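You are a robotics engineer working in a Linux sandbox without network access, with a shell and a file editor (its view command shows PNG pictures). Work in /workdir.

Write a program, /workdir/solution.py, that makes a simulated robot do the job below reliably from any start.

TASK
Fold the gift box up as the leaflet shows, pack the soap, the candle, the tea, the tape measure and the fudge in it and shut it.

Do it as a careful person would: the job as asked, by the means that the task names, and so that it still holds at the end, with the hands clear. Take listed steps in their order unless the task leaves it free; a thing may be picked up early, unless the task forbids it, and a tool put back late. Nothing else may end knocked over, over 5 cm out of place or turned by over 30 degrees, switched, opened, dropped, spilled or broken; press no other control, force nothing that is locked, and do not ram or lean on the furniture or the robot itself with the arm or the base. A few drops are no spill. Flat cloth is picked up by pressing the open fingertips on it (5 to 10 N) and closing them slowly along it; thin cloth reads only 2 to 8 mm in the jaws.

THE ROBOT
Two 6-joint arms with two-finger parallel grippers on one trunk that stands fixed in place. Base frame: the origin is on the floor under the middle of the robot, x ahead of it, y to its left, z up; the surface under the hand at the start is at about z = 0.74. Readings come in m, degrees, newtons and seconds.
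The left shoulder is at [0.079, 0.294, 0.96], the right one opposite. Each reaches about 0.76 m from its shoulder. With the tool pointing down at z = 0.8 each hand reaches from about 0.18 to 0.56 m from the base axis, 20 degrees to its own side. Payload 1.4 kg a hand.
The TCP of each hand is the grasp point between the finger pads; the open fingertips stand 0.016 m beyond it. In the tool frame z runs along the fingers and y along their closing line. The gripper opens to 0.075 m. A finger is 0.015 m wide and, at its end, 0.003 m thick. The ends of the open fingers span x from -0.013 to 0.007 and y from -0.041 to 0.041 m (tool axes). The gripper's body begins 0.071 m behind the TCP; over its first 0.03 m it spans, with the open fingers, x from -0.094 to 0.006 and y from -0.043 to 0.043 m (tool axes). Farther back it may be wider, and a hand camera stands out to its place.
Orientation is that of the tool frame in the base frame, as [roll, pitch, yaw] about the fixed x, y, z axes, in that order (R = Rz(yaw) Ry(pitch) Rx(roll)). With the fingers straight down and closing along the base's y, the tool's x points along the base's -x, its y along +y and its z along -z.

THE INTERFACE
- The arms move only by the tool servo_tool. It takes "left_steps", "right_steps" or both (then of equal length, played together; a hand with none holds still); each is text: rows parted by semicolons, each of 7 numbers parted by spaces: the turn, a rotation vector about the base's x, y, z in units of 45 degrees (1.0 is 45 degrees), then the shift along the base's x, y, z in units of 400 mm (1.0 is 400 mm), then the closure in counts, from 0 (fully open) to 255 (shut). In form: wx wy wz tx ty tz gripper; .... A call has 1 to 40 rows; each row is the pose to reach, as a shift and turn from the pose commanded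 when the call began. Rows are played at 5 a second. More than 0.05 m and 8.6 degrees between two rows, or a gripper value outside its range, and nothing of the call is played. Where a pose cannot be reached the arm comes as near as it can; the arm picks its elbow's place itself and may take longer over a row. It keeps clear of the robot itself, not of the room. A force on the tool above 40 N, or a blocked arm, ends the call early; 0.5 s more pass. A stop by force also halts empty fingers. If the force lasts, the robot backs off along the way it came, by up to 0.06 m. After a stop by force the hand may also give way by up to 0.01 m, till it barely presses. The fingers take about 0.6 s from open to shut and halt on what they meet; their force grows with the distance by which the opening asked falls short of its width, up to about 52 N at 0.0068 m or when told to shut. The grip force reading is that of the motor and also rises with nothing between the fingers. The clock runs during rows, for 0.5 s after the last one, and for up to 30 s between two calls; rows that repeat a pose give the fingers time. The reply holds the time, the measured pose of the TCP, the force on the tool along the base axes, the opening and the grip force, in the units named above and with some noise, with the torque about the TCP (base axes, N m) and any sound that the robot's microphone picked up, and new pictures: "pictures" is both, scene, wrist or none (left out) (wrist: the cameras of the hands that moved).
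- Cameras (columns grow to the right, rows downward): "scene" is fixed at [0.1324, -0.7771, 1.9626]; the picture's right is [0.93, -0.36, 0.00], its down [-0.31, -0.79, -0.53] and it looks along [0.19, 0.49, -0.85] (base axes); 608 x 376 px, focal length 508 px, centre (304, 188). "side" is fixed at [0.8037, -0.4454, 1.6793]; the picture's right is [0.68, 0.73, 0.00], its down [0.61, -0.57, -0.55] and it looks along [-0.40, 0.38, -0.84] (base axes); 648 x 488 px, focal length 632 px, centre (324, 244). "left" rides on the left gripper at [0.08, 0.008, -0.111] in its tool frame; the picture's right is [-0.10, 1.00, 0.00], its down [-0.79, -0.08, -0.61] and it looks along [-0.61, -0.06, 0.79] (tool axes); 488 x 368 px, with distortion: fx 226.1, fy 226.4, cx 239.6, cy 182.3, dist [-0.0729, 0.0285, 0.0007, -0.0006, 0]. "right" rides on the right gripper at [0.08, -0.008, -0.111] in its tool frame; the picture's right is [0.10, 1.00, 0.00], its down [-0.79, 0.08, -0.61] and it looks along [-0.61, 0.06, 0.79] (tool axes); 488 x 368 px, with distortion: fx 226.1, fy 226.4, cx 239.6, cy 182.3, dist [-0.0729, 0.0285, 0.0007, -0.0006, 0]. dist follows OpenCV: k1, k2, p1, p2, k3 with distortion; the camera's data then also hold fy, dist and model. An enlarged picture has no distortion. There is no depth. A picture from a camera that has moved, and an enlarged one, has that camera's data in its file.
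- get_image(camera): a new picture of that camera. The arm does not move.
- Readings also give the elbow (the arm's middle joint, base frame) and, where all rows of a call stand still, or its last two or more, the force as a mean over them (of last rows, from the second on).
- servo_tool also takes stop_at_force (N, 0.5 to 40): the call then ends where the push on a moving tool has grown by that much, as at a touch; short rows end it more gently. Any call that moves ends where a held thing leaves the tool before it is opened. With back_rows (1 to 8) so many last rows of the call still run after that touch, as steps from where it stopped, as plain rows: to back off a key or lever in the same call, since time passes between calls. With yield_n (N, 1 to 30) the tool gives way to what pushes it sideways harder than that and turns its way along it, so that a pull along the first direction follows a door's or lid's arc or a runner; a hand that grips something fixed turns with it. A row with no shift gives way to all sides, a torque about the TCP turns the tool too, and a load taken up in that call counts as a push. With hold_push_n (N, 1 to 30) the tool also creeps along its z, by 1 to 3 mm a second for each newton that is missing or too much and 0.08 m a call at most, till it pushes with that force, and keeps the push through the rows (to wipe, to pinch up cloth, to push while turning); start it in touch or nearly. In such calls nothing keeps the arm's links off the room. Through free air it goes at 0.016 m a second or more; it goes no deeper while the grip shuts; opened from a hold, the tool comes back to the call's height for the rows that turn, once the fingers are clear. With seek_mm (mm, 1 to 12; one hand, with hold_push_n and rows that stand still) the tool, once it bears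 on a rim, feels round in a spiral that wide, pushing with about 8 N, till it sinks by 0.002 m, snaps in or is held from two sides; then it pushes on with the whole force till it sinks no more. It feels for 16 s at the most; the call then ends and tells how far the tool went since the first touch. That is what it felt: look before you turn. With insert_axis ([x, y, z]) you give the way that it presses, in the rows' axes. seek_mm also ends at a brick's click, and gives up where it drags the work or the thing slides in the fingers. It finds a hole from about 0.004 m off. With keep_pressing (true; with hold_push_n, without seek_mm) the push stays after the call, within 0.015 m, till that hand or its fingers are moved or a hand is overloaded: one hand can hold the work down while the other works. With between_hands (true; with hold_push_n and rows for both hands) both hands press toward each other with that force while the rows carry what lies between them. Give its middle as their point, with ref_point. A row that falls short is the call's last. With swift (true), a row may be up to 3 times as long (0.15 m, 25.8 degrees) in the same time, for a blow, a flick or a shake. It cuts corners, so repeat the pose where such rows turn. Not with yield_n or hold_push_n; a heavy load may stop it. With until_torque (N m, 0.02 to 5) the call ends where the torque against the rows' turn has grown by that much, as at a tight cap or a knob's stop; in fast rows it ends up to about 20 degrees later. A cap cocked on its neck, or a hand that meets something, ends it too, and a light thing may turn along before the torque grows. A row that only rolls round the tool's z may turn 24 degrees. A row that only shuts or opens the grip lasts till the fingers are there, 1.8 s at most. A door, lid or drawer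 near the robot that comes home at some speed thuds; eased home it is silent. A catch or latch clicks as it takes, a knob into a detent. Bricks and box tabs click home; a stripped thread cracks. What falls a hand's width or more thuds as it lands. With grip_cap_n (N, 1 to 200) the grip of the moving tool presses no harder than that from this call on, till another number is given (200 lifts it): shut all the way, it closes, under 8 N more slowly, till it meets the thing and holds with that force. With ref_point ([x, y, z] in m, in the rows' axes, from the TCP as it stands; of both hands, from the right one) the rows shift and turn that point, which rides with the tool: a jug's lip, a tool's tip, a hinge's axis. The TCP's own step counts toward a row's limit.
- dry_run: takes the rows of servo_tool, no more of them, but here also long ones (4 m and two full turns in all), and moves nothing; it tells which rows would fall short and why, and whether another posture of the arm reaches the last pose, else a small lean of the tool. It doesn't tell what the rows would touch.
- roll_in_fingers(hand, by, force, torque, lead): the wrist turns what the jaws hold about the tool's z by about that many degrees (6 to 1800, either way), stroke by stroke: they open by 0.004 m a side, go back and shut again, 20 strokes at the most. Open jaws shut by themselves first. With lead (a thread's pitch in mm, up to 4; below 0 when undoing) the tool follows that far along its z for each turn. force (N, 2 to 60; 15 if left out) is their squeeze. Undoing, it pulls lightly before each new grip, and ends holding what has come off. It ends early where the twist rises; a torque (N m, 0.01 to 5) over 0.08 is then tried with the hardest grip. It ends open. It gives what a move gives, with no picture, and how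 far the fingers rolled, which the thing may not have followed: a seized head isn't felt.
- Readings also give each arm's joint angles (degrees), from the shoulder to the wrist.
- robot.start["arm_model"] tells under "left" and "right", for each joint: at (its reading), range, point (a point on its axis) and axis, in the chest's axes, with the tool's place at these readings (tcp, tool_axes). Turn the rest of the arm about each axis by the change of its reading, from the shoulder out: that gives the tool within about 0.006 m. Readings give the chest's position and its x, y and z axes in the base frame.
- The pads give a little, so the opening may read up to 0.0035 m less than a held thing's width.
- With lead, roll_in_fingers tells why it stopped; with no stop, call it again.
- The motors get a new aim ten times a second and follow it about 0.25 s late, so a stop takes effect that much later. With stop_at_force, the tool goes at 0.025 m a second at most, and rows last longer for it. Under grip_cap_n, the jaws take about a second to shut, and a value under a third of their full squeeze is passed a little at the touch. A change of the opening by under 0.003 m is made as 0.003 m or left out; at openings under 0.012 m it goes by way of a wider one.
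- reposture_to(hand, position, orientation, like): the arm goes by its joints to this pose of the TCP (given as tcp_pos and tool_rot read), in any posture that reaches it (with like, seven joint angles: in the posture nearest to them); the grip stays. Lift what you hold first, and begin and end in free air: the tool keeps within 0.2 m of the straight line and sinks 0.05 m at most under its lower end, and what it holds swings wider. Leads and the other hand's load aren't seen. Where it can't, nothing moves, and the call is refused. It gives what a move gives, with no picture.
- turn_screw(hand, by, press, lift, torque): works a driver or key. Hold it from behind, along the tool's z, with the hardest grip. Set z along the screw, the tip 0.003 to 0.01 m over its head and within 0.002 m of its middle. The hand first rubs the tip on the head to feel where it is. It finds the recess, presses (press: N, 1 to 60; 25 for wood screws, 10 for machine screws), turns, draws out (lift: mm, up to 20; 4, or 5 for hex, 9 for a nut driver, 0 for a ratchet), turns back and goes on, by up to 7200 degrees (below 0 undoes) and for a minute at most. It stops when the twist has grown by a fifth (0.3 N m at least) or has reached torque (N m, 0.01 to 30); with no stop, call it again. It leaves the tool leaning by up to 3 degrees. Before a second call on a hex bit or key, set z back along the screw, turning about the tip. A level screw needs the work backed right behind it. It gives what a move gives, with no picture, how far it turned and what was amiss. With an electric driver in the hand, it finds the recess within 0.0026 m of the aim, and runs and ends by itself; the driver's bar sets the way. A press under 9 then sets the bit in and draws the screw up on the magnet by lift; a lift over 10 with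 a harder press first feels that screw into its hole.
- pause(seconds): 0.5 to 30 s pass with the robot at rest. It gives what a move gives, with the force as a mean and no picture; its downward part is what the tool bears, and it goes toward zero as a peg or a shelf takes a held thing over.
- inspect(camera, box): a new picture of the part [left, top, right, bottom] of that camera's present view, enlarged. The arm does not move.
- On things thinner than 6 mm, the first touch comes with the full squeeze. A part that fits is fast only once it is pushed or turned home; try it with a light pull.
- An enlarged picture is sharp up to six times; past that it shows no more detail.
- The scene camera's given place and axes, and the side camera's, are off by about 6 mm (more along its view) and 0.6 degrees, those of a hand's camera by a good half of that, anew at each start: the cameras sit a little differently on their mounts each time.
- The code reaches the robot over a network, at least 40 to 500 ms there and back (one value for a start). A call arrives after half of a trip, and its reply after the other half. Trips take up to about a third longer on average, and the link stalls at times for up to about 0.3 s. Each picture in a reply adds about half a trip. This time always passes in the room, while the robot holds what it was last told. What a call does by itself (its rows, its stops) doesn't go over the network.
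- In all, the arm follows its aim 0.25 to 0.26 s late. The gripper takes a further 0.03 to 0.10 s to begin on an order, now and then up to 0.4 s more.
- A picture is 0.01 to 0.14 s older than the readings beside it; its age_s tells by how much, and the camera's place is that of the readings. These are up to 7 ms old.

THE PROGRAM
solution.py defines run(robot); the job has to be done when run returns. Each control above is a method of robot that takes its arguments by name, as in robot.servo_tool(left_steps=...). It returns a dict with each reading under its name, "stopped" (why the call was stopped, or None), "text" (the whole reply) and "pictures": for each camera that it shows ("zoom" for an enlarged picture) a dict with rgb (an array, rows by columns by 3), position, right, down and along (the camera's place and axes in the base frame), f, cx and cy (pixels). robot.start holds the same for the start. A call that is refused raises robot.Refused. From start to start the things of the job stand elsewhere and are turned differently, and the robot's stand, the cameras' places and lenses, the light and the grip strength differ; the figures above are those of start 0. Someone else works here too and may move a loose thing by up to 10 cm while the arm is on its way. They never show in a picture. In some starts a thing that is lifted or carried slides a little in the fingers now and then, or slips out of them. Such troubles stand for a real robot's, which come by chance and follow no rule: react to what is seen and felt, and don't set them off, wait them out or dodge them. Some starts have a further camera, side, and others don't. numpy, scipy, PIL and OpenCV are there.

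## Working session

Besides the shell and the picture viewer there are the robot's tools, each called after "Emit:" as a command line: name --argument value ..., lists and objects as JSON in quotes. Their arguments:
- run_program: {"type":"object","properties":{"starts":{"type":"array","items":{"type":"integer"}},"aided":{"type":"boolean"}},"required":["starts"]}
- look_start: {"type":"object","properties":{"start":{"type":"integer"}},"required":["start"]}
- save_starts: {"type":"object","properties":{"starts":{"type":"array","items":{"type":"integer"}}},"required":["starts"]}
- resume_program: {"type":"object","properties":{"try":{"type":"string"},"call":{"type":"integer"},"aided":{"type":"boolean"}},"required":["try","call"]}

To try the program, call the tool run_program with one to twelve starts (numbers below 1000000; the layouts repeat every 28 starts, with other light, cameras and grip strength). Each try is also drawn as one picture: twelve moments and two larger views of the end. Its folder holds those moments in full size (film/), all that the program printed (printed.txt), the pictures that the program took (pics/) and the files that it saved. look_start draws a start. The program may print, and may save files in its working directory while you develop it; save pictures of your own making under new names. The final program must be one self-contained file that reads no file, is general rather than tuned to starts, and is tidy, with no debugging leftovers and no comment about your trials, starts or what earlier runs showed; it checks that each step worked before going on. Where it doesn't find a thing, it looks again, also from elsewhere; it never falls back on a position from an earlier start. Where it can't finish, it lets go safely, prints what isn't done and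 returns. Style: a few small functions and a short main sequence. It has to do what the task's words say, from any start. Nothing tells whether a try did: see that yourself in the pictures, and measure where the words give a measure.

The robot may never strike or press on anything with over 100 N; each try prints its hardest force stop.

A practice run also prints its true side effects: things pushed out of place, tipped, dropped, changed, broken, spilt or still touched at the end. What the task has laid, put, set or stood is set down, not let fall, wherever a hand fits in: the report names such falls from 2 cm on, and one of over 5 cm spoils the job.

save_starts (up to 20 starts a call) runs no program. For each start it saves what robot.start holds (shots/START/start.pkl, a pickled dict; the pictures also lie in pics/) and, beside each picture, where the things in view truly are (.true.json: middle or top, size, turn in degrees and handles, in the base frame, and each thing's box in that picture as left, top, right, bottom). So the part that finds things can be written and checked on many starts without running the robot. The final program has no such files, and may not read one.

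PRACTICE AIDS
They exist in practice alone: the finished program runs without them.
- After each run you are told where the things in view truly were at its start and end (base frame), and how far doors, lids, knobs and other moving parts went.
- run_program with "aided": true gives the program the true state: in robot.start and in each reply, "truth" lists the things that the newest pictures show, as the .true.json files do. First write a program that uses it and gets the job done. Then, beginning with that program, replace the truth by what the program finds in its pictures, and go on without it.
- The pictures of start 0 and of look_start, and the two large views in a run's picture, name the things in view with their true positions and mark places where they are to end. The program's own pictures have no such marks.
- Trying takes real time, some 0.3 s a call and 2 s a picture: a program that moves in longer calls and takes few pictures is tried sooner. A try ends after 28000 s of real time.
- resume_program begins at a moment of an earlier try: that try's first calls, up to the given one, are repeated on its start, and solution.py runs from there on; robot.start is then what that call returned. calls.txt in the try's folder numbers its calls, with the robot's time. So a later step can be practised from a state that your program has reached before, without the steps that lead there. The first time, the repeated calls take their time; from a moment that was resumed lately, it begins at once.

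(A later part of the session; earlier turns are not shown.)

Emit:
run_program --starts '[11]' --aided true

```text
start 11: the program ran to its end; ended at 3 s after 6 calls; force stops 0; side effects: none; picture: runs/003_start11/film.png
truly, at the start (base frame, m): gift box middle [0.433, -0.115, 0.741], turned -159.0 degrees; soap middle [0.449, 0.16, 0.75], turned -42.0 degrees; gift box inside top [0.433, -0.116, 0.743], turned -159.0 degrees; candle middle [0.572, 0.109, 0.75], turned -21.0 degrees; tea middle [0.41, 0.265, 0.75], turned -27.0 degrees; tape measure middle [0.339, -0.516, 0.749], turned 0.0 degrees; fudge middle [0.45, -0.538, 0.75], turned -35.0 degrees; gift box right back ear middle [0.371, -0.263, 0.741], turned to 0.0 degrees (shut 90.0, open 0.0); gift box right side middle [0.329, -0.155, 0.741], turned to 0.0 degrees (shut 90.0, open 0.0); gift box right lid wing middle [0.422, -0.366, 0.741], turned to 0.0 degrees (shut 90.0, open 0.0); gift box back wall middle [0.475, -0.223, 0.741], turned to -0.0 degrees (shut 90.0, open 0.0); gift box right front ear middle [0.287, -0.045, 0.741], turned to -0.0 degrees (shut 90.0, open 0.0); gift box lid middle [0.515, -0.327, 0.741], turned to 0.0 degrees (shut 90.0, open 0.0); gift box front wall middle [0.391, -0.006, 0.741], turned to -0.0 degrees (shut 90.0, open 0.0); gift box wall top middle [0.381, 0.02, 0.741], turned to -0.0 degrees (shut 90.0, open 0.0); gift box left back ear middle [0.578, -0.182, 0.741], turned to 0.0 degrees (shut 90.0, open 0.0)
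truly, at the end (base frame, m): gift box middle [0.433, -0.115, 0.741], turned -159.0 degrees; soap middle [0.449, 0.16, 0.75], turned -42.0 degrees; gift box inside top [0.433, -0.116, 0.743], turned -159.0 degrees; candle middle [0.572, 0.109, 0.75], turned -21.0 degrees; tea middle [0.41, 0.265, 0.75], turned -27.0 degrees; tape measure middle [0.339, -0.516, 0.749], turned 0.0 degrees; fudge middle [0.45, -0.538, 0.75], turned -35.0 degrees; gift box right back ear middle [0.371, -0.263, 0.741], turned to 0.0 degrees (shut 90.0, open 0.0); gift box right side middle [0.329, -0.155, 0.741], turned to 0.0 degrees (shut 90.0, open 0.0); gift box right lid wing middle [0.422, -0.366, 0.741], turned to 0.0 degrees (shut 90.0, open 0.0); gift box back wall middle [0.475, -0.223, 0.741], turned to -0.0 degrees (shut 90.0, open 0.0); gift box right front ear middle [0.287, -0.045, 0.741], turned to -0.0 degrees (shut 90.0, open 0.0); gift box lid middle [0.515, -0.327, 0.741], turned to 0.0 degrees (shut 90.0, open 0.0); gift box front wall middle [0.391, -0.006, 0.741], turned to -0.0 degrees (shut 90.0, open 0.0); gift box wall top middle [0.381, 0.02, 0.741], turned to -0.0 degrees (shut 90.0, open 0.0); gift box left back ear middle [0.578, -0.182, 0.741], turned to 0.0 degrees (shut 90.0, open 0.0)
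truly, parts that move: gift box right back ear turns from 90 (shut) to 0 (open) degrees: 0 at the start, 0 to 0 on the way, 0 at the end; gift box right side turns from 90 (shut) to 0 (open) degrees: 0 at the start, 0 to 0 on the way, 0 at the end; gift box right lid wing turns from 90 (shut) to 0 (open) degrees: 0 at the start, 0 to 0 on the way, 0 at the end; gift box back wall turns from 90 (shut) to 0 (open) degrees: -0 at the start, -0 to -0 on the way, -0 at the end; gift box right front ear turns from 90 (shut) to 0 (open) degrees: -0 at the start, -0 to -0 on the way, -0 at the end; gift box lid turns from 90 (shut) to 0 (open) degrees: 0 at the start, 0 to 0 on the way, 0 at the end; gift box front wall turns from 90 (shut) to 0 (open) degrees: -0 at the start, -0 to -0 on the way, -0 at the end; gift box wall top turns from 90 (shut) to 0 (open) degrees: -0 at the start, -0 to -0 on the way, -0 at the end
w': -42.0, 'tilt': 0, 'foot_top_z': [0.74, 0.76]}, {'name': 'gift box inside', 'top': [0.433, -0.116, 0.743], 'size': [0.146, 0.146], 'yaw': -159.0}, {'name': 'candle', 'centre': [0.572, 0.109, 0.75], 'size': [0.054, 0.054, 0.02], 'yaw': -21.0, 'tilt': 0, 'foot_top_z': [0.74, 0.76]}, {'name': 'tea', 'centre': [0.41, 0.265, 0.75], 'size': [0.066, 0.048, 0.02], 'yaw': -27.0, 'tilt': 0, 'foot_top_z': [0.74, 0.76]}, {'name': 'tape measure', 'centre': [0.339, -0.516, 0.749], 'size': [0.05, 0.048, 0.019], 'yaw': 0.0, 'tilt': 0, 'foot_top_z': [0.74, 0.759]}, {'name': 'fudge', 'centre': [0.45, -0.538, 0.75], 'size': [0.072, 0.036, 0.02], 'yaw': -35.0, 'tilt': 0, 'foot_top_z': [0.74, 0.76]}, {'name': 'gift box right back ear', 'centre': [0.371, -0.263, 0.741], 'handles': [[0.383, -0.281, 0.741]], 'moves': 'turns', 'axis': [-0.93, -0.36, 0.0], 'pivot': [0.361, -0.237,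 0.741], 'now': 0.0, 'shut_open': [90.0, 0.0]}, {'name': 'gift box right side', 'centre': [0.329, -0.155, 0.741], 'moves': 'turns', 'axis': [-0.36, 0.93, 0.0], 'pivot': [0.352, -0.146, 0.741], 'now': 0.0, 'shut_open': [90.0, 0.0]}, {'name': 'gift box right lid wing', 'centre': [0.422, -0.366, 0.741], 'handles': [[0.413, -0.382, 0.741]], 'moves': 'turns', 'axis': [-0.36, 0.93, 0.0], 'pivot': [0.439, -0.356, 0.741], 'now': 0.0, 'shut_open': [90.0, 0.0]}, {'name': 'gift box back wall', 'centre': [0.475, -0.223, 0.741], 'moves': 'turns', 'axis': [-0.93, -0.36, 0.0], 'pivot': [0.466, -0.2, 0.741], 'now': -0.0, 'shut_open': [90.0, 0.0]}, {'name': 'gift box right front ear', 'centre': [0.287, -0.045, 0.741], 'handles': [[0.283, -0.023, 0.741]], 'moves': 'turns', 'axis': [0.93, 0.36, 0.0], 'pivot': [0.297, -0.073, 0.741], 'now': -0.0, 'shut_open': [90.0, 0.0]}, {'name': 'gift box lid', 'centre': [0.515, -0.327, 0.741], 'moves': 'turns', 'axis': [-0.93, -0.36, 0.0], 'pivot': [0.484, -0.246, 0.741], 'now': 0.0, 'shut_open': [90.0, 0.0]}, {'name': 'gift box front wall', 'centre': [0.391, -0.006, 0.741], 'moves': 'turns', 'axis': [0.93, 0.36, 0.0], 'pivot': [0.4, -0.029, 0.741], 'now': -0.0, 'shut_open': [90.0, 0.0]}, {'name': 'gift box wall top', 'centre': [0.381, 0.02, 0.741], 'moves': 'turns', 'axis': [0.93, 0.36, 0.0], 'pivot': [0.382, 0.016, 0.741], 'now': -0.0, 'shut_open': [90.0, 0.0]}, {'name': 'gift box left back ear', 'centre': [0.578, -0.182, 0.741], 'handles': [[0.577, -0.206, 0.741]], 'moves': 'turns', 'axis': [-0.93, -0.36, 0.0], 'pivot': [0.569, -0.157, 0.741], 'now': 0.0, 'shut_open': [90.0, 0.0]}]
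```

```bash
cd /workdir; ls -R runs/003_start11; head -c 1500 runs/003_start11/printed.txt; cat runs/003_start11/calls.txt
```

```text
runs/003_start11:
calls.txt
film
film.png
leaf0.png
leaf1.png
leaf2.png
leaf3.png
leaf4.png
leaf5.png
pics
printed.txt
solution.py

runs/003_start11/film:
00_0s.png
01_0s.png
02_0s.png
03_0s.png
04_0s.png
05_0s.png
06_3s.png
07_3s.png
08_3s.png
09_3s.png
10_3s.png
11_3s.png

runs/003_start11/pics:
000_left.json
000_left.png
000_right.json
000_right.png
000_scene.json
000_scene.png
000_side.json
000_side.png
001_zoom.json
001_zoom.png
002_zoom.json
002_zoom.png
003_zoom.json
003_zoom.png
004_zoom.json
004_zoom.png
005_zoom.json
005_zoom.png
006_zoom.json
006_zoom.png
['Refused', 'start']
{'position': array([-0.0823, -0.7373,  1.3907]), 'right': array([ 0.7675, -0.641 ,  0.    ]), 'down': array([-0.4114, -0.4926, -0.7669]), 'along': array([ 0.4916,  0.5886, -0.6418]), 'f': 899.1, 'cx': 36.5, 'cy': 353.4, 'age_s': 0.119, 'rgb': (376, 608, 3)}
{'position': array([-0.0823, -0.7373,  1.3907]), 'right': array([ 0.7675, -0.641 ,  0.    ]), 'down': array([-0.4114, -0.4926, -0.7669]), 'along': array([ 0.4916,  0.5886, -0.6418]), 'f': 2766.3, 'cx': -453.8, 'cy': 1000.7, 'age_s': 0.111, 'rgb': (376, 608, 3)}
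{'position': array([-0.0823, -0.7373,  1.3907]), 'right': array([ 0.7675, -0.641 ,  0.    ]), 'down': array([-0.4114, -0.4926, -0.7669]), 'along': array([ 0.4916,  0.5886, -0.6418]), 'f': 2397.5, 'cx': -829.0, 'cy': 767.0, 'age_s': 0.123, 'rgb': (376, 608, 3)}
{'position': array([-0.0823, -0.7373,  1.3907]), 'right': array([ 0.7675, -0.641 ,  0.    ]), 'down': array([-0.4114, -0.4926, -0.7669]), 'along': array([ 0.4916,  0.5886, -0.6418]), 'f': 2766.3, 'cx': -395.9, 'cy': 769.4, 'age_s': 0.126, 'rgb': (376, 608, 3)}
{'position': array([-0.0823, -0.7373,  1.3907]), 'right': array([ 0.7675, -0.641 ,  0.    ]), 'down': array([-0.4114, -0.4926, -0.7669]), 'along': array([ 0.4916,  0.5886, -0.6418]), 'f': 2423.0, 'cx': -739.7, 'cy': 557.9, 'age_s': 0.115, 'rgb': (376, 608, 3)}
{'position': array([-0.0823, -0.7373,  1.3907]), 'right': array([ 0.7675, -0.641 ,  0.    ]), 'down': array([-0.4114, -0.4926, -0.7669]), 'along': array([ 0.4916,  0.5886, -0.61 0.1 s inspect
2 0.6 s inspect
3 1.1 s inspect
4 1.5 s inspect
5 2.0 s inspect
6 2.5 s inspect
```

View /workdir/runs/003_start11/leaf0.png

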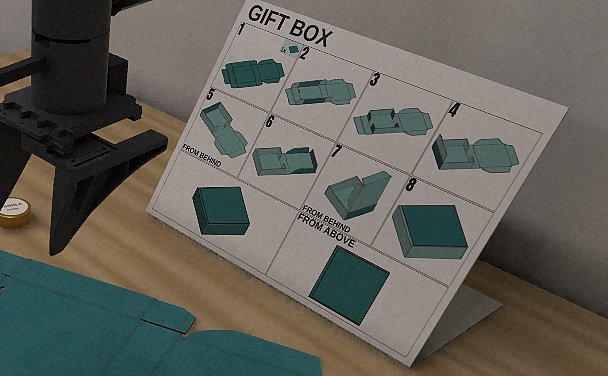

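```bash
cd /workdir; python3 -c "
from PIL import Image
W=Image.new('RGB',(608*2,376*2))
for i in range(4): W.paste(Image.open(f'runs/003_start11/leaf{i+1}.png').point(lambda v:min(255,int(v*1.6))),((i%2)*608,(i//2)*376))
W=W.resize((1824,1128),Image.LANCZOS); W.save('tmp/a.png')"
```

```text
(no output)
```

View /workdir/tmp/a.png

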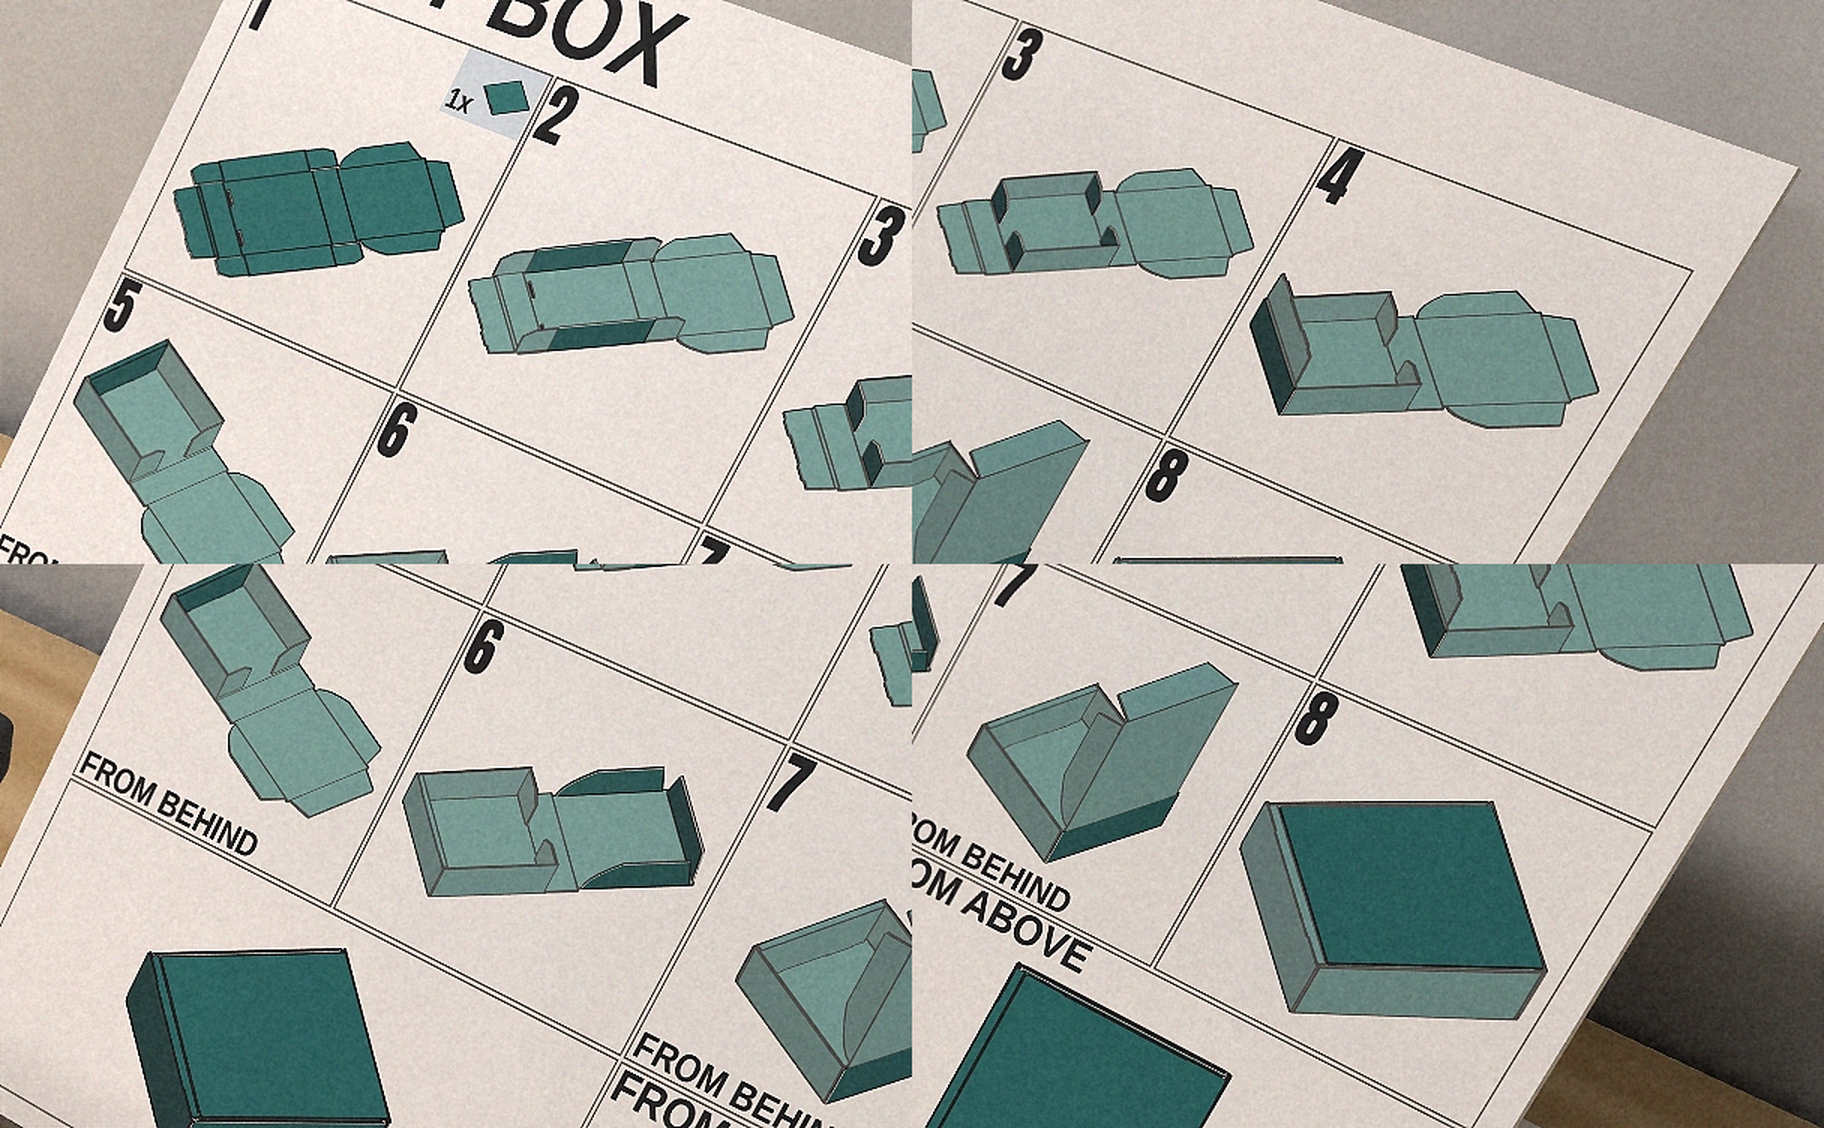

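```bash
cd /workdir; cat > tmp/geo.py <<'EOF'
import pickle, json, glob, numpy as np
from collections import defaultdict
acc=defaultdict(lambda: defaultdict(list))
poses={}
for s in range(28):
    th={}
    for f in glob.glob(f'shots/{s}/pics/*.true.json'):
        for t in json.load(open(f))['things']: th[t['name']]=t
    b=th['gift box']; c=np.array(b['centre']); 
    # refine yaw
    a=np.radians(b['yaw'])
    R=np.array([[np.cos(a),-np.sin(a),0],[np.sin(a),np.cos(a),0],[0,0,1]])
    for n,t in th.items():
        if n.startswith('gift box ') :
            for k in ('centre','pivot','top'):
                if k in t: acc[n][k].append(R.T@(np.array(t[k])-c))
            if 'handles' in t: acc[n]['h'].append(R.T@(np.array(t['handles'][0])-c))
            if 'axis' in t: acc[n]['axis'].append(R.T@np.array(t['axis'])/1000)
for n,d in sorted(acc.items()):
    print(n,len(d.get('centre',[])),{k:np.round(np.mean(v,0)*1000,1).tolist() for k,v in d.items()})
EOF
python3 tmp/geo.py; cat runs/003_start11/printed.txt | grep -o "'name': '[a-z ]*'" | sort -u
```

```text
gift box back wall 21 {'centre': [0.1, 116.3, 0.0], 'pivot': [-0.1, 91.6, 0.0], 'axis': [1.0, -0.0, 0.0]}
gift box front wall 17 {'centre': [0.0, -116.2, 0.0], 'pivot': [-0.0, -91.7, 0.0], 'axis': [-1.0, 0.0, 0.0]}
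gift box inner wall 13 {'centre': [-0.3, -171.7, 0.0], 'pivot': [-0.2, -147.4, 0.0], 'h': [-0.2, -187.7, 0.0], 'axis': [-1.0, 0.0, 0.0]}
gift box inside 0 {'top': [-0.1, 1.7, 2.0]}
gift box left back ear 11 {'centre': [-111.0, 115.5, 0.0], 'pivot': [-111.8, 88.1, 0.0], 'h': [-101.3, 136.5, 0.0], 'axis': [1.0, 0.0, 0.0]}
gift box left front ear 9 {'centre': [-111.2, -117.3, 0.0], 'pivot': [-112.0, -88.0, 0.0], 'h': [-101.3, -140.0, 0.0], 'axis': [-1.0, 0.0, 0.0]}
gift box left lid wing 12 {'centre': [-101.1, 230.4, 0.0], 'pivot': [-82.0, 227.3, 0.0], 'h': [-114.9, 241.7, 0.0], 'axis': [-0.0, 1.0, 0.0]}
gift box left side 10 {'centre': [-111.1, -0.2, 0.0], 'pivot': [-86.6, -0.1, 0.0], 'axis': [0.0, 1.0, 0.0]}
gift box lid 21 {'centre': [-0.1, 227.2, 0.0], 'pivot': [-0.0, 140.7, 0.0], 'axis': [1.0, 0.0, 0.0]}
gift box lid flap 17 {'centre': [-0.1, 333.7, 0.0], 'pivot': [-0.1, 313.6, 0.0], 'h': [-0.0, 346.7, 0.0], 'axis': [1.0, -0.0, 0.0]}
gift box right back ear 19 {'centre': [111.1, 115.8, 0.0], 'pivot': [111.9, 88.2, 0.0], 'h': [106.9, 136.7, 0.0], 'axis': [1.0, -0.0, 0.0]}
gift box right front ear 20 {'centre': [111.0, -117.3, 0.0], 'pivot': [111.8, -87.9, 0.0], 'h': [106.8, -140.1, 0.0], 'axis': [-1.0, -0.0, 0.0]}
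gift box right lid wing 21 {'centre': [101.1, 230.5, 0.0], 'pivot': [81.9, 227.3, 0.0], 'h': [114.9, 241.8, 0.0], 'axis': [0.0, -1.0, 0.0]}
gift box right side 20 {'centre': [111.1, 0.1, 0.0], 'pivot': [86.5, -0.1, 0.0], 'axis': [0.0, -1.0, 0.0]}
gift box wall top 15 {'centre': [0.1, -144.2, 0.0], 'pivot': [0.0, -140.5, 0.0], 'axis': [-1.0, -0.0, 0.0]}
'name': 'candle'
'name': 'fudge'
'name': 'gift box back wall'
'name': 'gift box front wall'
'name': 'gift box inside'
'name': 'gift box left back ear'
'name': 'gift box lid'
'name': 'gift box right back ear'
'name': 'gift box right front ear'
'name': 'gift box right lid wing'
'name': 'gift box right side'
'name': 'gift box wall top'
'name': 'gift box'
'name': 'soap'
'name': 'tape measure'
'name': 'tea'
```

```bash
cd /workdir; cat > solution.py <<'EOF'
import numpy as np, pickle
def run(robot):
    th={t['name']:t for t in robot.start['truth']}
    b=th['gift box']; c=np.array(b['centre']); a=np.radians(b['yaw'])
    R=np.array([[np.cos(a),-np.sin(a),0],[np.sin(a),np.cos(a),0],[0,0,1]])
    out=[]
    for cam in ('scene','side'):
      p=robot.start['pictures'][cam]
      def proj(P):
        d=P-p['position']; z=d@p['along']
        return np.array([p['cx']+p['f']*(d@p['right'])/z, p['cy']+p['f']*(d@p['down'])/z])
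      H,W=p['rgb'].shape[:2]
      uv=np.array([proj(c+R@np.array([x,y,0])) for x in (-.15,.15) for y in (-.21,.37)])
      l,t=np.maximum(uv.min(0),0); r,bm=np.minimum(uv.max(0),[W,H])
      w,h=W/4,H/4
      for x in np.linspace(l,r-w,int(np.ceil((r-l)/w))):
        for y in np.linspace(t,bm-h,int(np.ceil((bm-t)/h))):
            q=robot.inspect(camera=cam,box=[int(x),int(y),int(x+w),int(y+h)])
            out.append((cam,q['pictures']['zoom']))
    pickle.dump((out,c,R),open('tiles.pkl','wb'))
EOF
```

```text
(no output)
```

Emit:
run_program --starts '[8]' --aided true

```text
start 8: the program ran to its end; ended at 1 s after 6 calls; force stops 0; side effects: none; picture: runs/004_start8/film.png
truly, at the start (base frame, m): gift box middle [0.424, 0.001, 0.741], turned -173.0 degrees; soap middle [0.319, 0.248, 0.75], turned 177.0 degrees; gift box inside top [0.424, -0.001, 0.743], turned -173.0 degrees; candle middle [0.412, 0.268, 0.75], turned 73.0 degrees; tea middle [0.542, 0.242, 0.75], turned -84.0 degrees; tape measure middle [0.35, -0.38, 0.749], turned 42.0 degrees; fudge middle [0.391, -0.501, 0.75], turned 57.0 degrees; gift box right lid wing middle [0.353, -0.241, 0.741], turned to 0.0 degrees (shut 90.0, open 0.0); gift box right back ear middle [0.329, -0.128, 0.741], turned to 0.0 degrees (shut 90.0, open 0.0); gift box lid middle [0.453, -0.224, 0.741], turned to 0.0 degrees (shut 90.0, open 0.0); gift box back wall middle [0.439, -0.114, 0.741], turned to -0.0 degrees (shut 90.0, open 0.0); gift box right side middle [0.313, -0.013, 0.741], turned to 0.0 degrees (shut 90.0, open 0.0); gift box lid flap middle [0.467, -0.33, 0.741], turned to 0.0 degrees (shut 90.0, open 0.0); gift box left lid wing middle [0.554, -0.214, 0.741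], turned to 0.0 degrees (shut 90.0, open 0.0); gift box left back ear middle [0.549, -0.099, 0.741], turned to 0.0 degrees (shut 90.0, open 0.0); gift box left side middle [0.534, 0.016, 0.741], turned to 0.0 degrees (shut 90.0, open 0.0)
truly, at the end (base frame, m): gift box middle [0.424, 0.001, 0.741], turned -173.0 degrees; soap middle [0.319, 0.248, 0.75], turned 177.0 degrees; gift box inside top [0.424, -0.001, 0.743], turned -173.0 degrees; candle middle [0.412, 0.268, 0.75], turned 73.0 degrees; tea middle [0.542, 0.242, 0.75], turned -84.0 degrees; tape measure middle [0.35, -0.38, 0.749], turned 42.0 degrees; fudge middle [0.391, -0.501, 0.75], turned 57.0 degrees; gift box right lid wing middle [0.353, -0.241, 0.741], turned to 0.0 degrees (shut 90.0, open 0.0); gift box right back ear middle [0.329, -0.128, 0.741], turned to 0.0 degrees (shut 90.0, open 0.0); gift box lid middle [0.453, -0.224, 0.741], turned to 0.0 degrees (shut 90.0, open 0.0); gift box back wall middle [0.439, -0.114, 0.741], turned to -0.0 degrees (shut 90.0, open 0.0); gift box right side middle [0.313, -0.013, 0.741], turned to 0.0 degrees (shut 90.0, open 0.0); gift box lid flap middle [0.467, -0.33, 0.741], turned to 0.0 degrees (shut 90.0, open 0.0); gift box left lid wing middle [0.554, -0.214, 0.741], turned to 0.0 degrees (shut 90.0, open 0.0); gift box left back ear middle [0.549, -0.099, 0.741], turned to 0.0 degrees (shut 90.0, open 0.0); gift box left side middle [0.534, 0.016, 0.741], turned to 0.0 degrees (shut 90.0, open 0.0)
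truly, parts that move: gift box right lid wing turns from 90 (shut) to 0 (open) degrees: 0 at the start, 0 to 0 on the way, 0 at the end; gift box right back ear turns from 90 (shut) to 0 (open) degrees: 0 at the start, 0 to 0 on the way, 0 at the end; gift box lid turns from 90 (shut) to 0 (open) degrees: 0 at the start, 0 to 0 on the way, 0 at the end; gift box back wall turns from 90 (shut) to 0 (open) degrees: -0 at the start, -0 to -0 on the way, -0 at the end; gift box right side turns from 90 (shut) to 0 (open) degrees: 0 at the start, 0 to 0 on the way, 0 at the end; gift box lid flap turns from 90 (shut) to 0 (open) degrees: 0 at the start, 0 to 0 on the way, 0 at the end; gift box left lid wing turns from 90 (shut) to 0 (open) degrees: 0 at the start, 0 to 0 on the way, 0 at the end; gift box left back ear turns from 90 (shut) to 0 (open) degrees: 0 at the start, 0 to 0 on the way, 0 at the end
```

```bash
cd /workdir; cat > tmp/ortho.py <<'EOF'
import pickle,numpy as np,cv2
out,c,R=pickle.load(open('runs/004_start8/tiles.pkl','rb'))
print([o[0] for o in out])
S=3
Y,X=np.meshgrid(np.arange(-220*S,380*S)/S/1000,np.arange(-160*S,160*S)/S/1000)
P=c+X[...,None]*R[:,0]+Y[...,None]*R[:,1]
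img=np.zeros(P.shape,np.uint8)
for cam,p in out:
    if cam!='scene': continue
    d=P-p['position']; z=d@p['along']
    u=(p['cx']+p['f']*(d@p['right'])/z).astype(np.float32); v=(p['cy']+p['f']*(d@p['down'])/z).astype(np.float32)
    H,W=p['rgb'].shape[:2]
    m=(u>0)&(u<W-1)&(v>0)&(v<H-1)
    img[m]=cv2.remap(p['rgb'],u,v,cv2.INTER_CUBIC)[m]
img=np.clip(img*1.4,0,255).astype(np.uint8)
cv2.imwrite('tmp/a.png',img[...,::-1])
EOF
python3 tmp/ortho.py
```

```text
['scene', 'scene', 'scene', 'scene', 'side', 'side']
```

View /workdir/tmp/a.png

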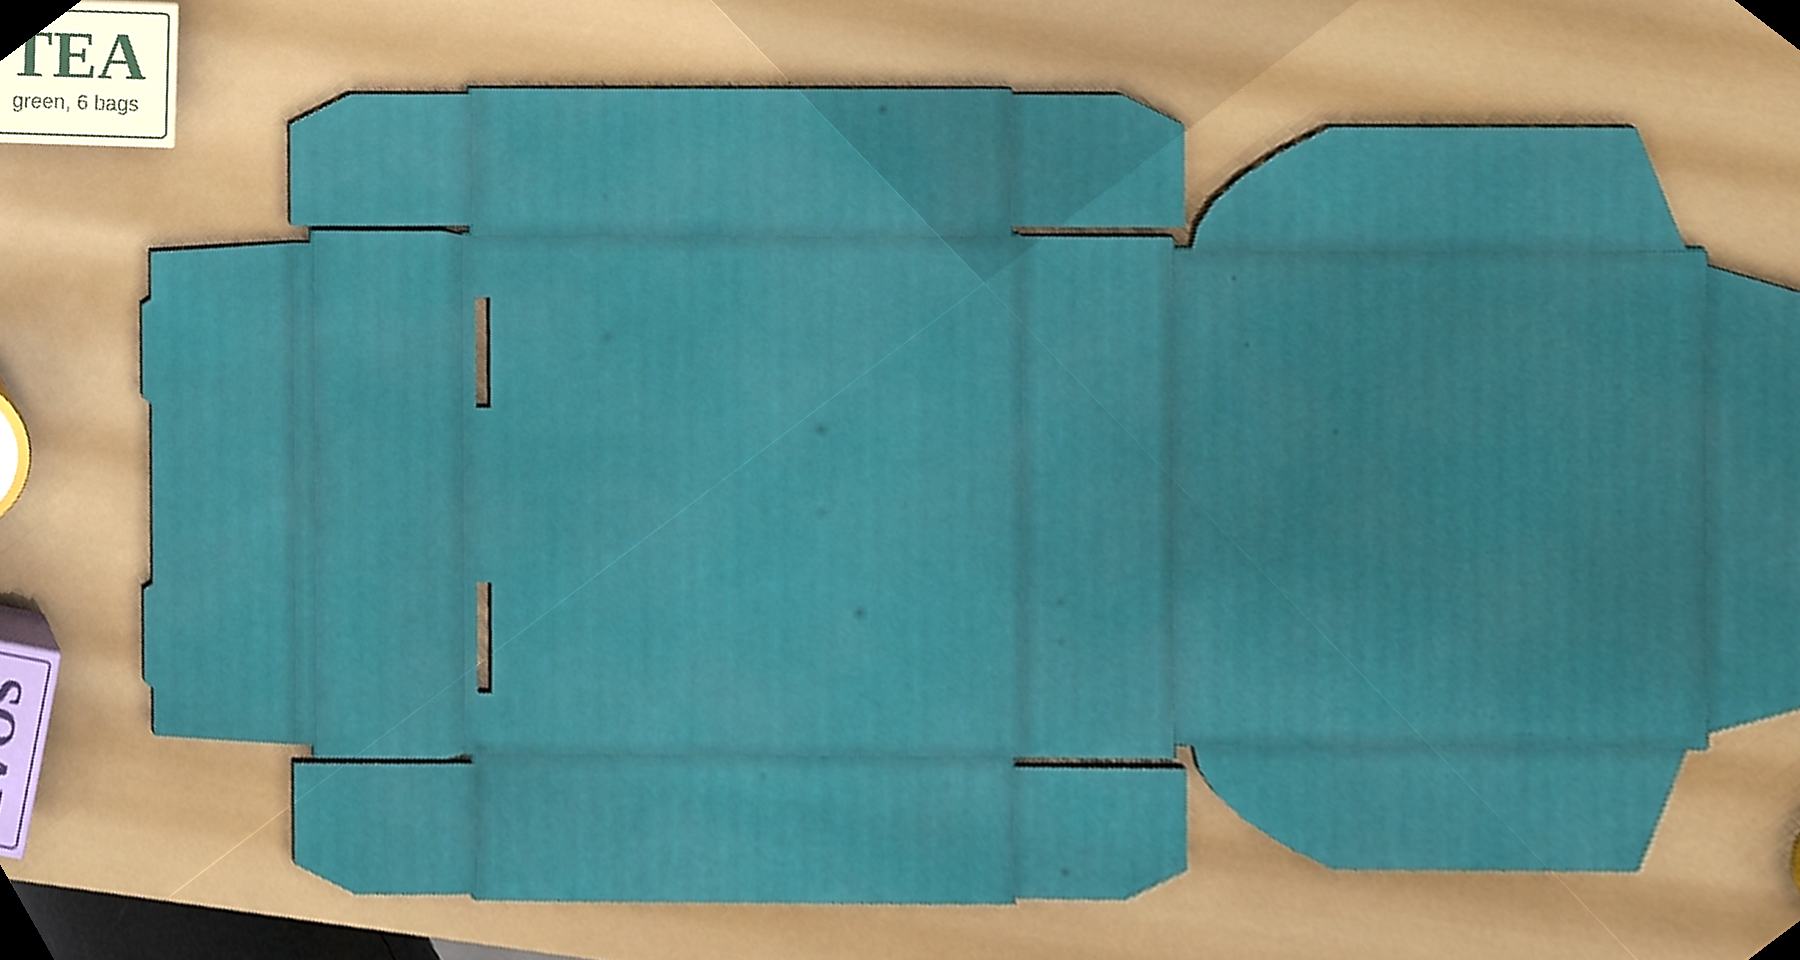

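```bash
cd /workdir; cat > tmp/kin0.py <<'EOF'
import pickle,numpy as np
from scipy.spatial.transform import Rotation as Rot
np.set_printoptions(precision=4,suppress=True,linewidth=150)
def fk(m,q,pts=False):
    R=np.eye(3);t=np.zeros(3);P=[];A=[]
    for i in range(7):
        a=np.array(m['axis'][i]);p=np.array(m['point'][i])
        if not a.any(): continue
        a=a/np.linalg.norm(a)
        P.append(R@p+t);A.append(R@a)
        r=Rot.from_rotvec(a*np.radians(q[i]-m['at'][i])).as_matrix()
        t=t+R@(p-r@p);R=R@r
    if pts: return np.array(P),np.array(A)
    return R@np.array(m['tcp'])+t, R@np.array(m['tool_axes']).T
D=[pickle.load(open(f'shots/{s}/start.pkl','rb')) for s in range(28)]
for h in('left','right'):
    for s in (0,5,9):
        m=D[s]['arm_model'][h]
        P,A=fk(m,[0,0,0,90,90,90,0],True)
        p,R=fk(m,[0,0,0,90,90,90,0])
        print(h,s,P.ravel(),p)
    print(A,R)
    m=D[0]['arm_model'][h]
    E=[]
    for d in D:
        p,R=fk(m,d[h+'_joint angles']);p=p+[0,0,.96]
        Rm=Rot.from_euler('xyz',d[h+'_tool_rot'],degrees=True).as_matrix()
        E.append(np.r_[(p-d[h+'_tcp_pos'])*1000,np.degrees(Rot.from_matrix(R@Rm.T).as_rotvec())])
    print(np.mean(E,0),np.std(E,0))
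for d in D[:8]:
    for h in ('left','right'):
        p=d['pictures'][h];Rm=Rot.from_euler('xyz',d[h+'_tool_rot'],degrees=True).as_matrix()
        print(h,p['rgb'].shape,p['f'],p['cx'],p['cy'],p['dist'],Rm.T@(p['position']-d[h+'_tcp_pos']),Rm.T@p['along'])
EOF
python3 tmp/kin0.py
```

```text
left 0 [ 0.06    0.3    -0.0409  0.08    0.3    -0.      0.08    0.3     0.264   0.325   0.3     0.3241  0.3645  0.3     0.25    0.325   0.3     0.2147] [0.281  0.3    0.0838]
left 5 [ 0.06    0.3    -0.0409  0.08    0.3     0.      0.08    0.2999  0.264   0.325   0.2999  0.324   0.3645  0.3     0.25    0.325   0.3     0.2147] [0.2809 0.3    0.0837]
left 9 [ 0.06    0.3    -0.0409  0.08    0.3     0.      0.08    0.3     0.2641  0.325   0.3     0.324   0.3645  0.3     0.25    0.325   0.2999  0.2147] [0.2809 0.3    0.0837]
[[ 0.      0.     -1.    ]
 [-0.      1.      0.    ]
 [-0.      1.     -0.    ]
 [-0.      1.      0.    ]
 [ 1.     -0.      0.    ]
 [ 0.0001  0.0001  1.    ]] [[-1.     -0.0001 -0.0001]
 [-0.0001  1.     -0.0001]
 [ 0.     -0.     -1.    ]]
[-0.0921  0.1827  0.0654 -0.0089 -0.0205  0.0225] [0.204  0.2008 0.2302 0.0352 0.0461 0.049 ]
right 0 [ 0.06   -0.3    -0.0409  0.08   -0.2999 -0.      0.08   -0.3     0.264   0.325  -0.2999  0.3239  0.3645 -0.2999  0.2499  0.325  -0.3     0.2146] [ 0.281  -0.3     0.0837]
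right 5 [ 0.06   -0.3    -0.0409  0.08   -0.3     0.      0.08   -0.3     0.264   0.325  -0.3     0.324   0.3645 -0.3     0.25    0.325  -0.3     0.2147] [ 0.281  -0.3     0.0837]
right 9 [ 0.06   -0.3    -0.0409  0.08   -0.3    -0.      0.0801 -0.3     0.264   0.325  -0.3     0.324   0.3645 -0.3     0.2499  0.325  -0.3     0.2147] [ 0.281  -0.3     0.0837]
[[ 0.      0.      1.    ]
 [ 0.      1.      0.    ]
 [ 0.      1.      0.    ]
 [ 0.      1.      0.    ]
 [-1.      0.0001  0.0001]
 [-0.0001  0.0001 -1.    ]] [[-1.     -0.     -0.0001]
 [-0.      1.      0.0001]
 [ 0.      0.0001 -1.    ]]
[ 0.1241  0.1701 -0.0622  0.0099  0.0173  0.0283] [0.2234 0.2346 0.1952 0.0496 0.0443 0.0414]
left (368, 488, 3) 226.1 239.6 182.3 [-0.0729  0.0285  0.0007 -0.0006  0.    ] [ 0.0809  0.0074 -0.1105] [-0.61   -0.0591  0.7902]
right (368, 488, 3) 226.1 239.6 182.3 [-0.0729  0.0285  0.0007 -0.0006  0.    ] [ 0.0803 -0.008  -0.1103] [-0.6091  0.061   0.7908]
left (368, 488, 3) 226.1 239.6 182.3 [-0.0729  0.0285  0.0007 -0.0006  0.    ] [ 0.0806  0.0072 -0.1107] [-0.6096 -0.0596  0.7904]
right (368, 488, 3) 226.1 239.6 182.3 [-0.0729  0.0285  0.0007 -0.0006  0.    ] [ 0.0806 -0.0082 -0.1103] [-0.6103  0.0598  0.7899]
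left (368, 488, 3) 226.1 239.6 182.3 [-0.0729  0.0285  0.0007 -0.0006  0.    ] [ 0.0814  0.008  -0.1107] [-0.6101 -0.0594  0.7901]
right (368, 488, 3) 226.1 239.6 182.3 [-0.0729  0.0285  0.0007 -0.0006  0.    ] [ 0.0807 -0.0076 -0.1104] [-0.6095  0.0601  0.7905]
left (368, 488, 3) 226.1 239.6 182.3 [-0.0729  0.0285  0.0007 -0.0006  0.    ] [ 0.08   0.007 -0.11 ] [-0.6092 -0.0593  0.7908]
right (368, 488, 3) 226.1 239.6 182.3 [-0.0729  0.0285  0.0007 -0.0006  0.    ] [ 0.0803 -0.0079 -0.1105] [-0.6097  0.0588  0.7904]
left (368, 488, 3) 226.1 239.6 182.3 [-0.0729  0.0285  0.0007 -0.0006  0.    ] [ 0.0799  0.0088 -0.1105] [-0.6091 -0.0602  0.7909]
right (368, 488, 3) 226.1 239.6 182.3 [-0.0729  0.0285  0.0007 -0.0006  0.    ] [ 0.0807 -0.0074 -0.1104] [-0.6081  0.0592  0.7916]
left (368, 488, 3) 226.1 239.6 182.3 [-0.0729  0.0285  0.0007 -0.0006  0.    ] [ 0.08    0.0075 -0.1106] [-0.6078 -0.0598  0.7919]
right (368, 488, 3) 226.1 239.6 182.3 [-0.0729  0.0285  0.0007 -0.0006  0.    ] [ 0.0801 -0.0082 -0.1106] [-0.6081  0.0599  0.7917]
left (368, 488, 3) 226.1 239.6 182.3 [-0.0729  0.0285  0.0007 -0.0006  0.    ] [ 0.0806  0.0086 -0.1106] [-0.6092 -0.0601  0.7907]
right (368, 488, 3) 226.1 239.6 182.3 [-0.0729  0.0285  0.0007 -0.0006  0.    ] [ 0.0807 -0.0078 -0.1106] [-0.6099  0.0595  0.7902]
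left (368, 488, 3) 226.1 239.6 182.3 [-0.0729  0.0285  0.0007 -0.0006  0.    ] [ 0.0803  0.0072 -0.1104] [-0.61   -0.0596  0.7902]
right (368, 488, 3) 226.1 239.6 182.3 [-0.0729  0.0285  0.0007 -0.0006  0.    ] [ 0.0802 -0.0082 -0.1103] [-0.6096  0.0599  0.7905]
```

```bash
mkdir -p /workdir/dev; cd /workdir; cat > dev/kin.py <<'EOF'
import numpy as np
from scipy.spatial.transform import Rotation as Rot

SIDE = {'left': 1, 'right': -1}
LIMITS = np.radians([[-148, 148], [-88, 118], [-88, 85], [-178, -2], [-88, 88], [-118, 118]])


def rot(axis, angle):
    c, s = np.cos(angle), np.sin(angle)
    i, j = {'x': (1, 2), 'y': (2, 0), 'z': (0, 1)}[axis]
    R = np.eye(3)
    R[i, i] = R[j, j] = c
    R[j, i], R[i, j] = s, -s
    return R


def pose(p=(0, 0, 0), R=None):
    T = np.eye(4)
    T[:3, 3] = p
    if R is not None:
        T[:3, :3] = R
    return T


def inv(T):
    return pose(-T[:3, :3].T @ T[:3, 3], T[:3, :3].T)


def apply(T, P):
    return np.asarray(P) @ T[:3, :3].T + T[:3, 3]


def rotvec(R):
    return Rot.from_matrix(R).as_rotvec()


def turn(w):
    return Rot.from_rotvec(w).as_matrix()


def joints(hand, reading):
    q, s = reading[hand + '_joint angles'], SIDE[hand]
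    return np.radians([-s * q[0], q[1], q[3] - 90, q[4] - 90, s * (q[5] - 90), s * q[6]])


LINKS = [('z', None), ('y', (.02, 0, 0)), ('y', (0, 0, .264)), ('y', (.245, 0, .06)), ('x', (0, 0, -.074)), ('z', (0, 0, 0))]
FLANGE = pose((-.044, 0, -.1663), np.diag([-1., 1, -1]))


def frames(hand, q):
    T, out = np.eye(4), []
    for (axis, offset), a in zip(LINKS, q):
        T = T @ pose(offset or (.06, .3 * SIDE[hand], .96), rot(axis, a))
        out.append(T)
    return out


def fk(hand, q):
    return frames(hand, q)[-1] @ FLANGE


def jacobian(hand, q, point=None):
    F = frames(hand, q)
    p = (F[-1] @ FLANGE)[:3, 3] if point is None else point
    A = [T[:3, 'xyz'.index(l[0])] for T, l in zip(F, LINKS)]
    return np.array([np.r_[np.cross(a, p - T[:3, 3]), a] for a, T in zip(A, F)]).T


def ik(hand, T):
    """Joint angles for a tool pose, or None where the arm is too short."""
    W = T @ inv(FLANGE)
    w = W[:3, 3] - (.06, .3 * SIDE[hand], .96)
    a1 = np.arctan2(w[1], w[0])
    M = rot('z', -a1) @ W[:3, :3]
    a5, pitch, a6 = -np.arcsin(np.clip(M[1, 2], -1, 1)), np.arctan2(M[0, 2], M[2, 2]), np.arctan2(M[1, 0], M[1, 1])
    r, h = np.hypot(w[0], w[1]) - .02 + .074 * np.sin(pitch), w[2] + .074 * np.cos(pitch)
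    l1, l2, d = .264, np.hypot(.245, .06), np.hypot(r, h)
    c = (l1 * l1 + d * d - l2 * l2) / (2 * l1 * d)
    if abs(c) > 1:
        return None
    a2 = np.pi / 2 - np.arctan2(h, r) - np.arccos(c)
    fore = np.arctan2(.06, .245) - np.arctan2(h - l1 * np.cos(a2), r - l1 * np.sin(a2))
    return np.array([a1, a2, fore - a2, pitch - fore, a5, a6])


def margin(hand, T):
    """How far (degrees) the pose lies inside the arm's range; below 0 it is out of reach."""
    q = ik(hand, T)
    if q is None:
        return -30.
    return np.degrees(min((q - LIMITS[:, 0]).min(), (LIMITS[:, 1] - q).min(), (q[2] + 1.33) / 2))


def tool_rot(azimuth=0., lean=0., side=0., roll=0.):
    """Fingers down, then leaned outward, sideways and rolled (degrees)."""
    a, l, s, r = np.radians([azimuth, lean, side, roll])
    return rot('z', a) @ rot('y', -l) @ rot('x', s) @ rot('z', r) @ FLANGE[:3, :3]
EOF
cat > tmp/t.py <<'EOF'
import sys,pickle; sys.path.insert(0,'dev')
from kin import *
np.set_printoptions(precision=4,suppress=True,linewidth=150)
for s in range(0,28,5):
    d=pickle.load(open(f'shots/{s}/start.pkl','rb'))
    for h in SIDE:
        q=joints(h,d);T=fk(h,q)
        Rm=Rot.from_euler('xyz',d[h+'_tool_rot'],degrees=True).as_matrix()
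        print((T[:3,3]-d[h+'_tcp_pos'])*1000,np.degrees(rotvec(T[:3,:3]@Rm.T)),abs(ik(h,T)-q).max())
rng=np.random.default_rng(0)
for i in range(5):
    q=rng.uniform(-.7,.7,6)+[0,.5,0,-1,0,0]; print(abs(ik('left',fk('left',q))-q).max())
for lean in (-30,-20,-10,0,15,30,45,60):
    ok=[r for r in np.arange(.1,.8,.01) if margin('left',pose((.06+r,.3,.756),tool_rot(0,lean)))>3]
    print(lean,ok[:1],ok[-1:])
EOF
python3 tmp/t.py
```

```text
[-0.2144  0.4184 -0.0216] [0.0161 0.0116 0.0001] 7.771561172376096e-16
[-0.0027  0.4079 -0.0431] [0.0034 0.0708 0.1038] 4.163336342344337e-16
[ 0.2011  0.0891 -0.0415] [-0.0252  0.0088  0.0013] 4.996003610813204e-16
[0.1308 0.2606 0.0816] [ 0.0614 -0.0208  0.0017] 9.71445146547012e-16
[0.2806 0.5672 0.3403] [-0.0135 -0.012   0.1003] 7.077671781985373e-16
[0.6511 0.2239 0.2413] [ 0.0725 -0.1216  0.0019] 3.885780586188048e-16
[-0.1739  0.4919  0.1354] [-0.0245 -0.0042  0.0002] 2.498001805406602e-16
[ 0.033  -0.039  -0.0999] [0.0592 0.0561 0.0027] 1.1102230246251565e-16
[-0.241  -0.1102  0.012 ] [-0.0731 -0.0167 -0.001 ] 5.689893001203927e-16
[0.0568 0.0274 0.2563] [ 0.0389 -0.0026 -0.0006] 5.551115123125783e-16
[0.0695 0.0131 0.2197] [-0.0517 -0.1225 -0.0033] 9.992007221626409e-16
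[ 0.0795 -0.0434 -0.1141] [-0.0128  0.0489  0.1011] 9.71445146547012e-16
5.551115123125783e-16
1.1102230246251565e-16
4.440892098500626e-16
2.220446049250313e-16
3.3306690738754696e-16
-30 [np.float64(0.1)] [np.float64(0.34999999999999987)]
-20 [np.float64(0.1)] [np.float64(0.3999999999999998)]
-10 [np.float64(0.1)] [np.float64(0.43999999999999984)]
0 [np.float64(0.1)] [np.float64(0.48999999999999977)]
15 [np.float64(0.13)] [np.float64(0.5499999999999998)]
30 [np.float64(0.19999999999999996)] [np.float64(0.6099999999999998)]
45 [np.float64(0.2599999999999999)] [np.float64(0.6699999999999997)]
60 [np.float64(0.32999999999999985)] [np.float64(0.7099999999999996)]
```

```bash
cd /workdir; cat > dev/rig0.py <<'EOF'
import pickle
np.set_printoptions(precision=4, suppress=True, linewidth=170)


def read_pose(hand, r):
    return pose(r[hand + '_tcp_pos'], Rot.from_euler('xyz', r[hand + '_tool_rot'], degrees=True).as_matrix())


def between(A, B, t):
    return pose(A[:3, 3] + t * (B[:3, 3] - A[:3, 3]), turn(t * rotvec(B[:3, :3] @ A[:3, :3].T)) @ A[:3, :3])


class Rig:
    def __init__(self, robot):
        self.robot, self.now = robot, robot.start
        self.cmd = {h: read_pose(h, self.now) for h in SIDE}
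        self.grip = {h: 0 for h in SIDE}
        self.log = []

    def play(self, paths, **opts):
        n = max(len(p) for p in paths.values())
        for k in range(0, n, 40):
            args = {}
            for h, p in paths.items():
                p = (p + p[-1:] * n)[:n][k:k + 40]
                C = self.cmd[h]
                args[h + '_steps'] = '; '.join(' '.join('%.5f' % v for v in np.r_[rotvec(T[:3, :3] @ C[:3, :3].T) / (np.pi / 4), (T[:3, 3] - C[:3, 3]) / .4]) + ' %d' % g for T, g in p)
                self.cmd[h], self.grip[h] = p[-1]
            self.now = self.robot.servo_tool(**args, **opts)
            self.log.append((dict(self.cmd), self.now))
            if self.now['stopped']:
                print('STOP', self.now['stopped'])
                break
        return self.now

    def line(self, h, goals, grip=None, speed=.03, hold=1):
        out, A = [], self.cmd[h]
        for B in goals:
            n = int(max(np.linalg.norm(B[:3, 3] - A[:3, 3]) / speed, np.linalg.norm(rotvec(B[:3, :3] @ A[:3, :3].T)) / .13)) + 1
            out += [(between(A, B, (i + 1) / n), self.grip[h] if grip is None else grip) for i in range(n)]
            A = B
        return out + out[-1:] * hold

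    def go(self, h, *goals, grip=None, speed=.03, hold=1, **opts):
        return self.play({h: self.line(h, goals, grip, speed, hold)}, **opts)


def box_pose(truth):
    b = [t for t in truth if t['name'] == 'gift box'][0]
    return pose(b['centre'], rot('z', np.radians(b['yaw'])))


def angles(r):
    return {t['name'][9:]: t['now'] for t in r.get('truth', []) if 'now' in t}
EOF
cat > tmp/e.py <<'EOF'
def run(robot):
    g = Rig(robot)
    B = box_pose(robot.start['truth'])
    rng = np.random.default_rng(1)
    for h in SIDE:
        s = SIDE[h]
        o = 'right' if h == 'left' else 'left'
        g.go(o, pose((.25, -s * .45, 1.0), tool_rot(-s * 30)))
        n = 0
        while n < 22:
            p = B[:3, 3] + [rng.uniform(-.17, .08), s * rng.uniform(-.08, .2), rng.uniform(.08, .2)]
            az = np.degrees(np.arctan2(p[1] - .3 * s, p[0] - .06))
            T = pose(p, tool_rot(az, rng.uniform(-15, 35), rng.uniform(-25, 25), rng.uniform(-70, 70)))
            cam = apply(T, (.08, 0, -.111)); al = T[:3, :3] @ (-.5, 0, .87)
            hit = cam + al * (.74 - cam[2]) / al[2]
            if margin(h, T) < 6 or al[2] > -.5 or np.linalg.norm(hit - apply(B, (0, .04, 0))) > .13: continue
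            n += 1
            r = g.go(h, T, grip=255 if n % 3 == 0 else 0, pictures='wrist')
            print(h, np.degrees(ik(h, T)).round(1), np.degrees(joints(h, r) - ik(h, T)).round(2), ((r[h + '_tcp_pos'] - T[:3, 3]) * 1000).round(1), r[h + '_wrist_force'])
    print(r['text'])
    pickle.dump((robot.start, g.log), open('log.pkl', 'wb'))
EOF
cat dev/kin.py dev/rig0.py tmp/e.py > solution.py
```

```text
(no output)
```

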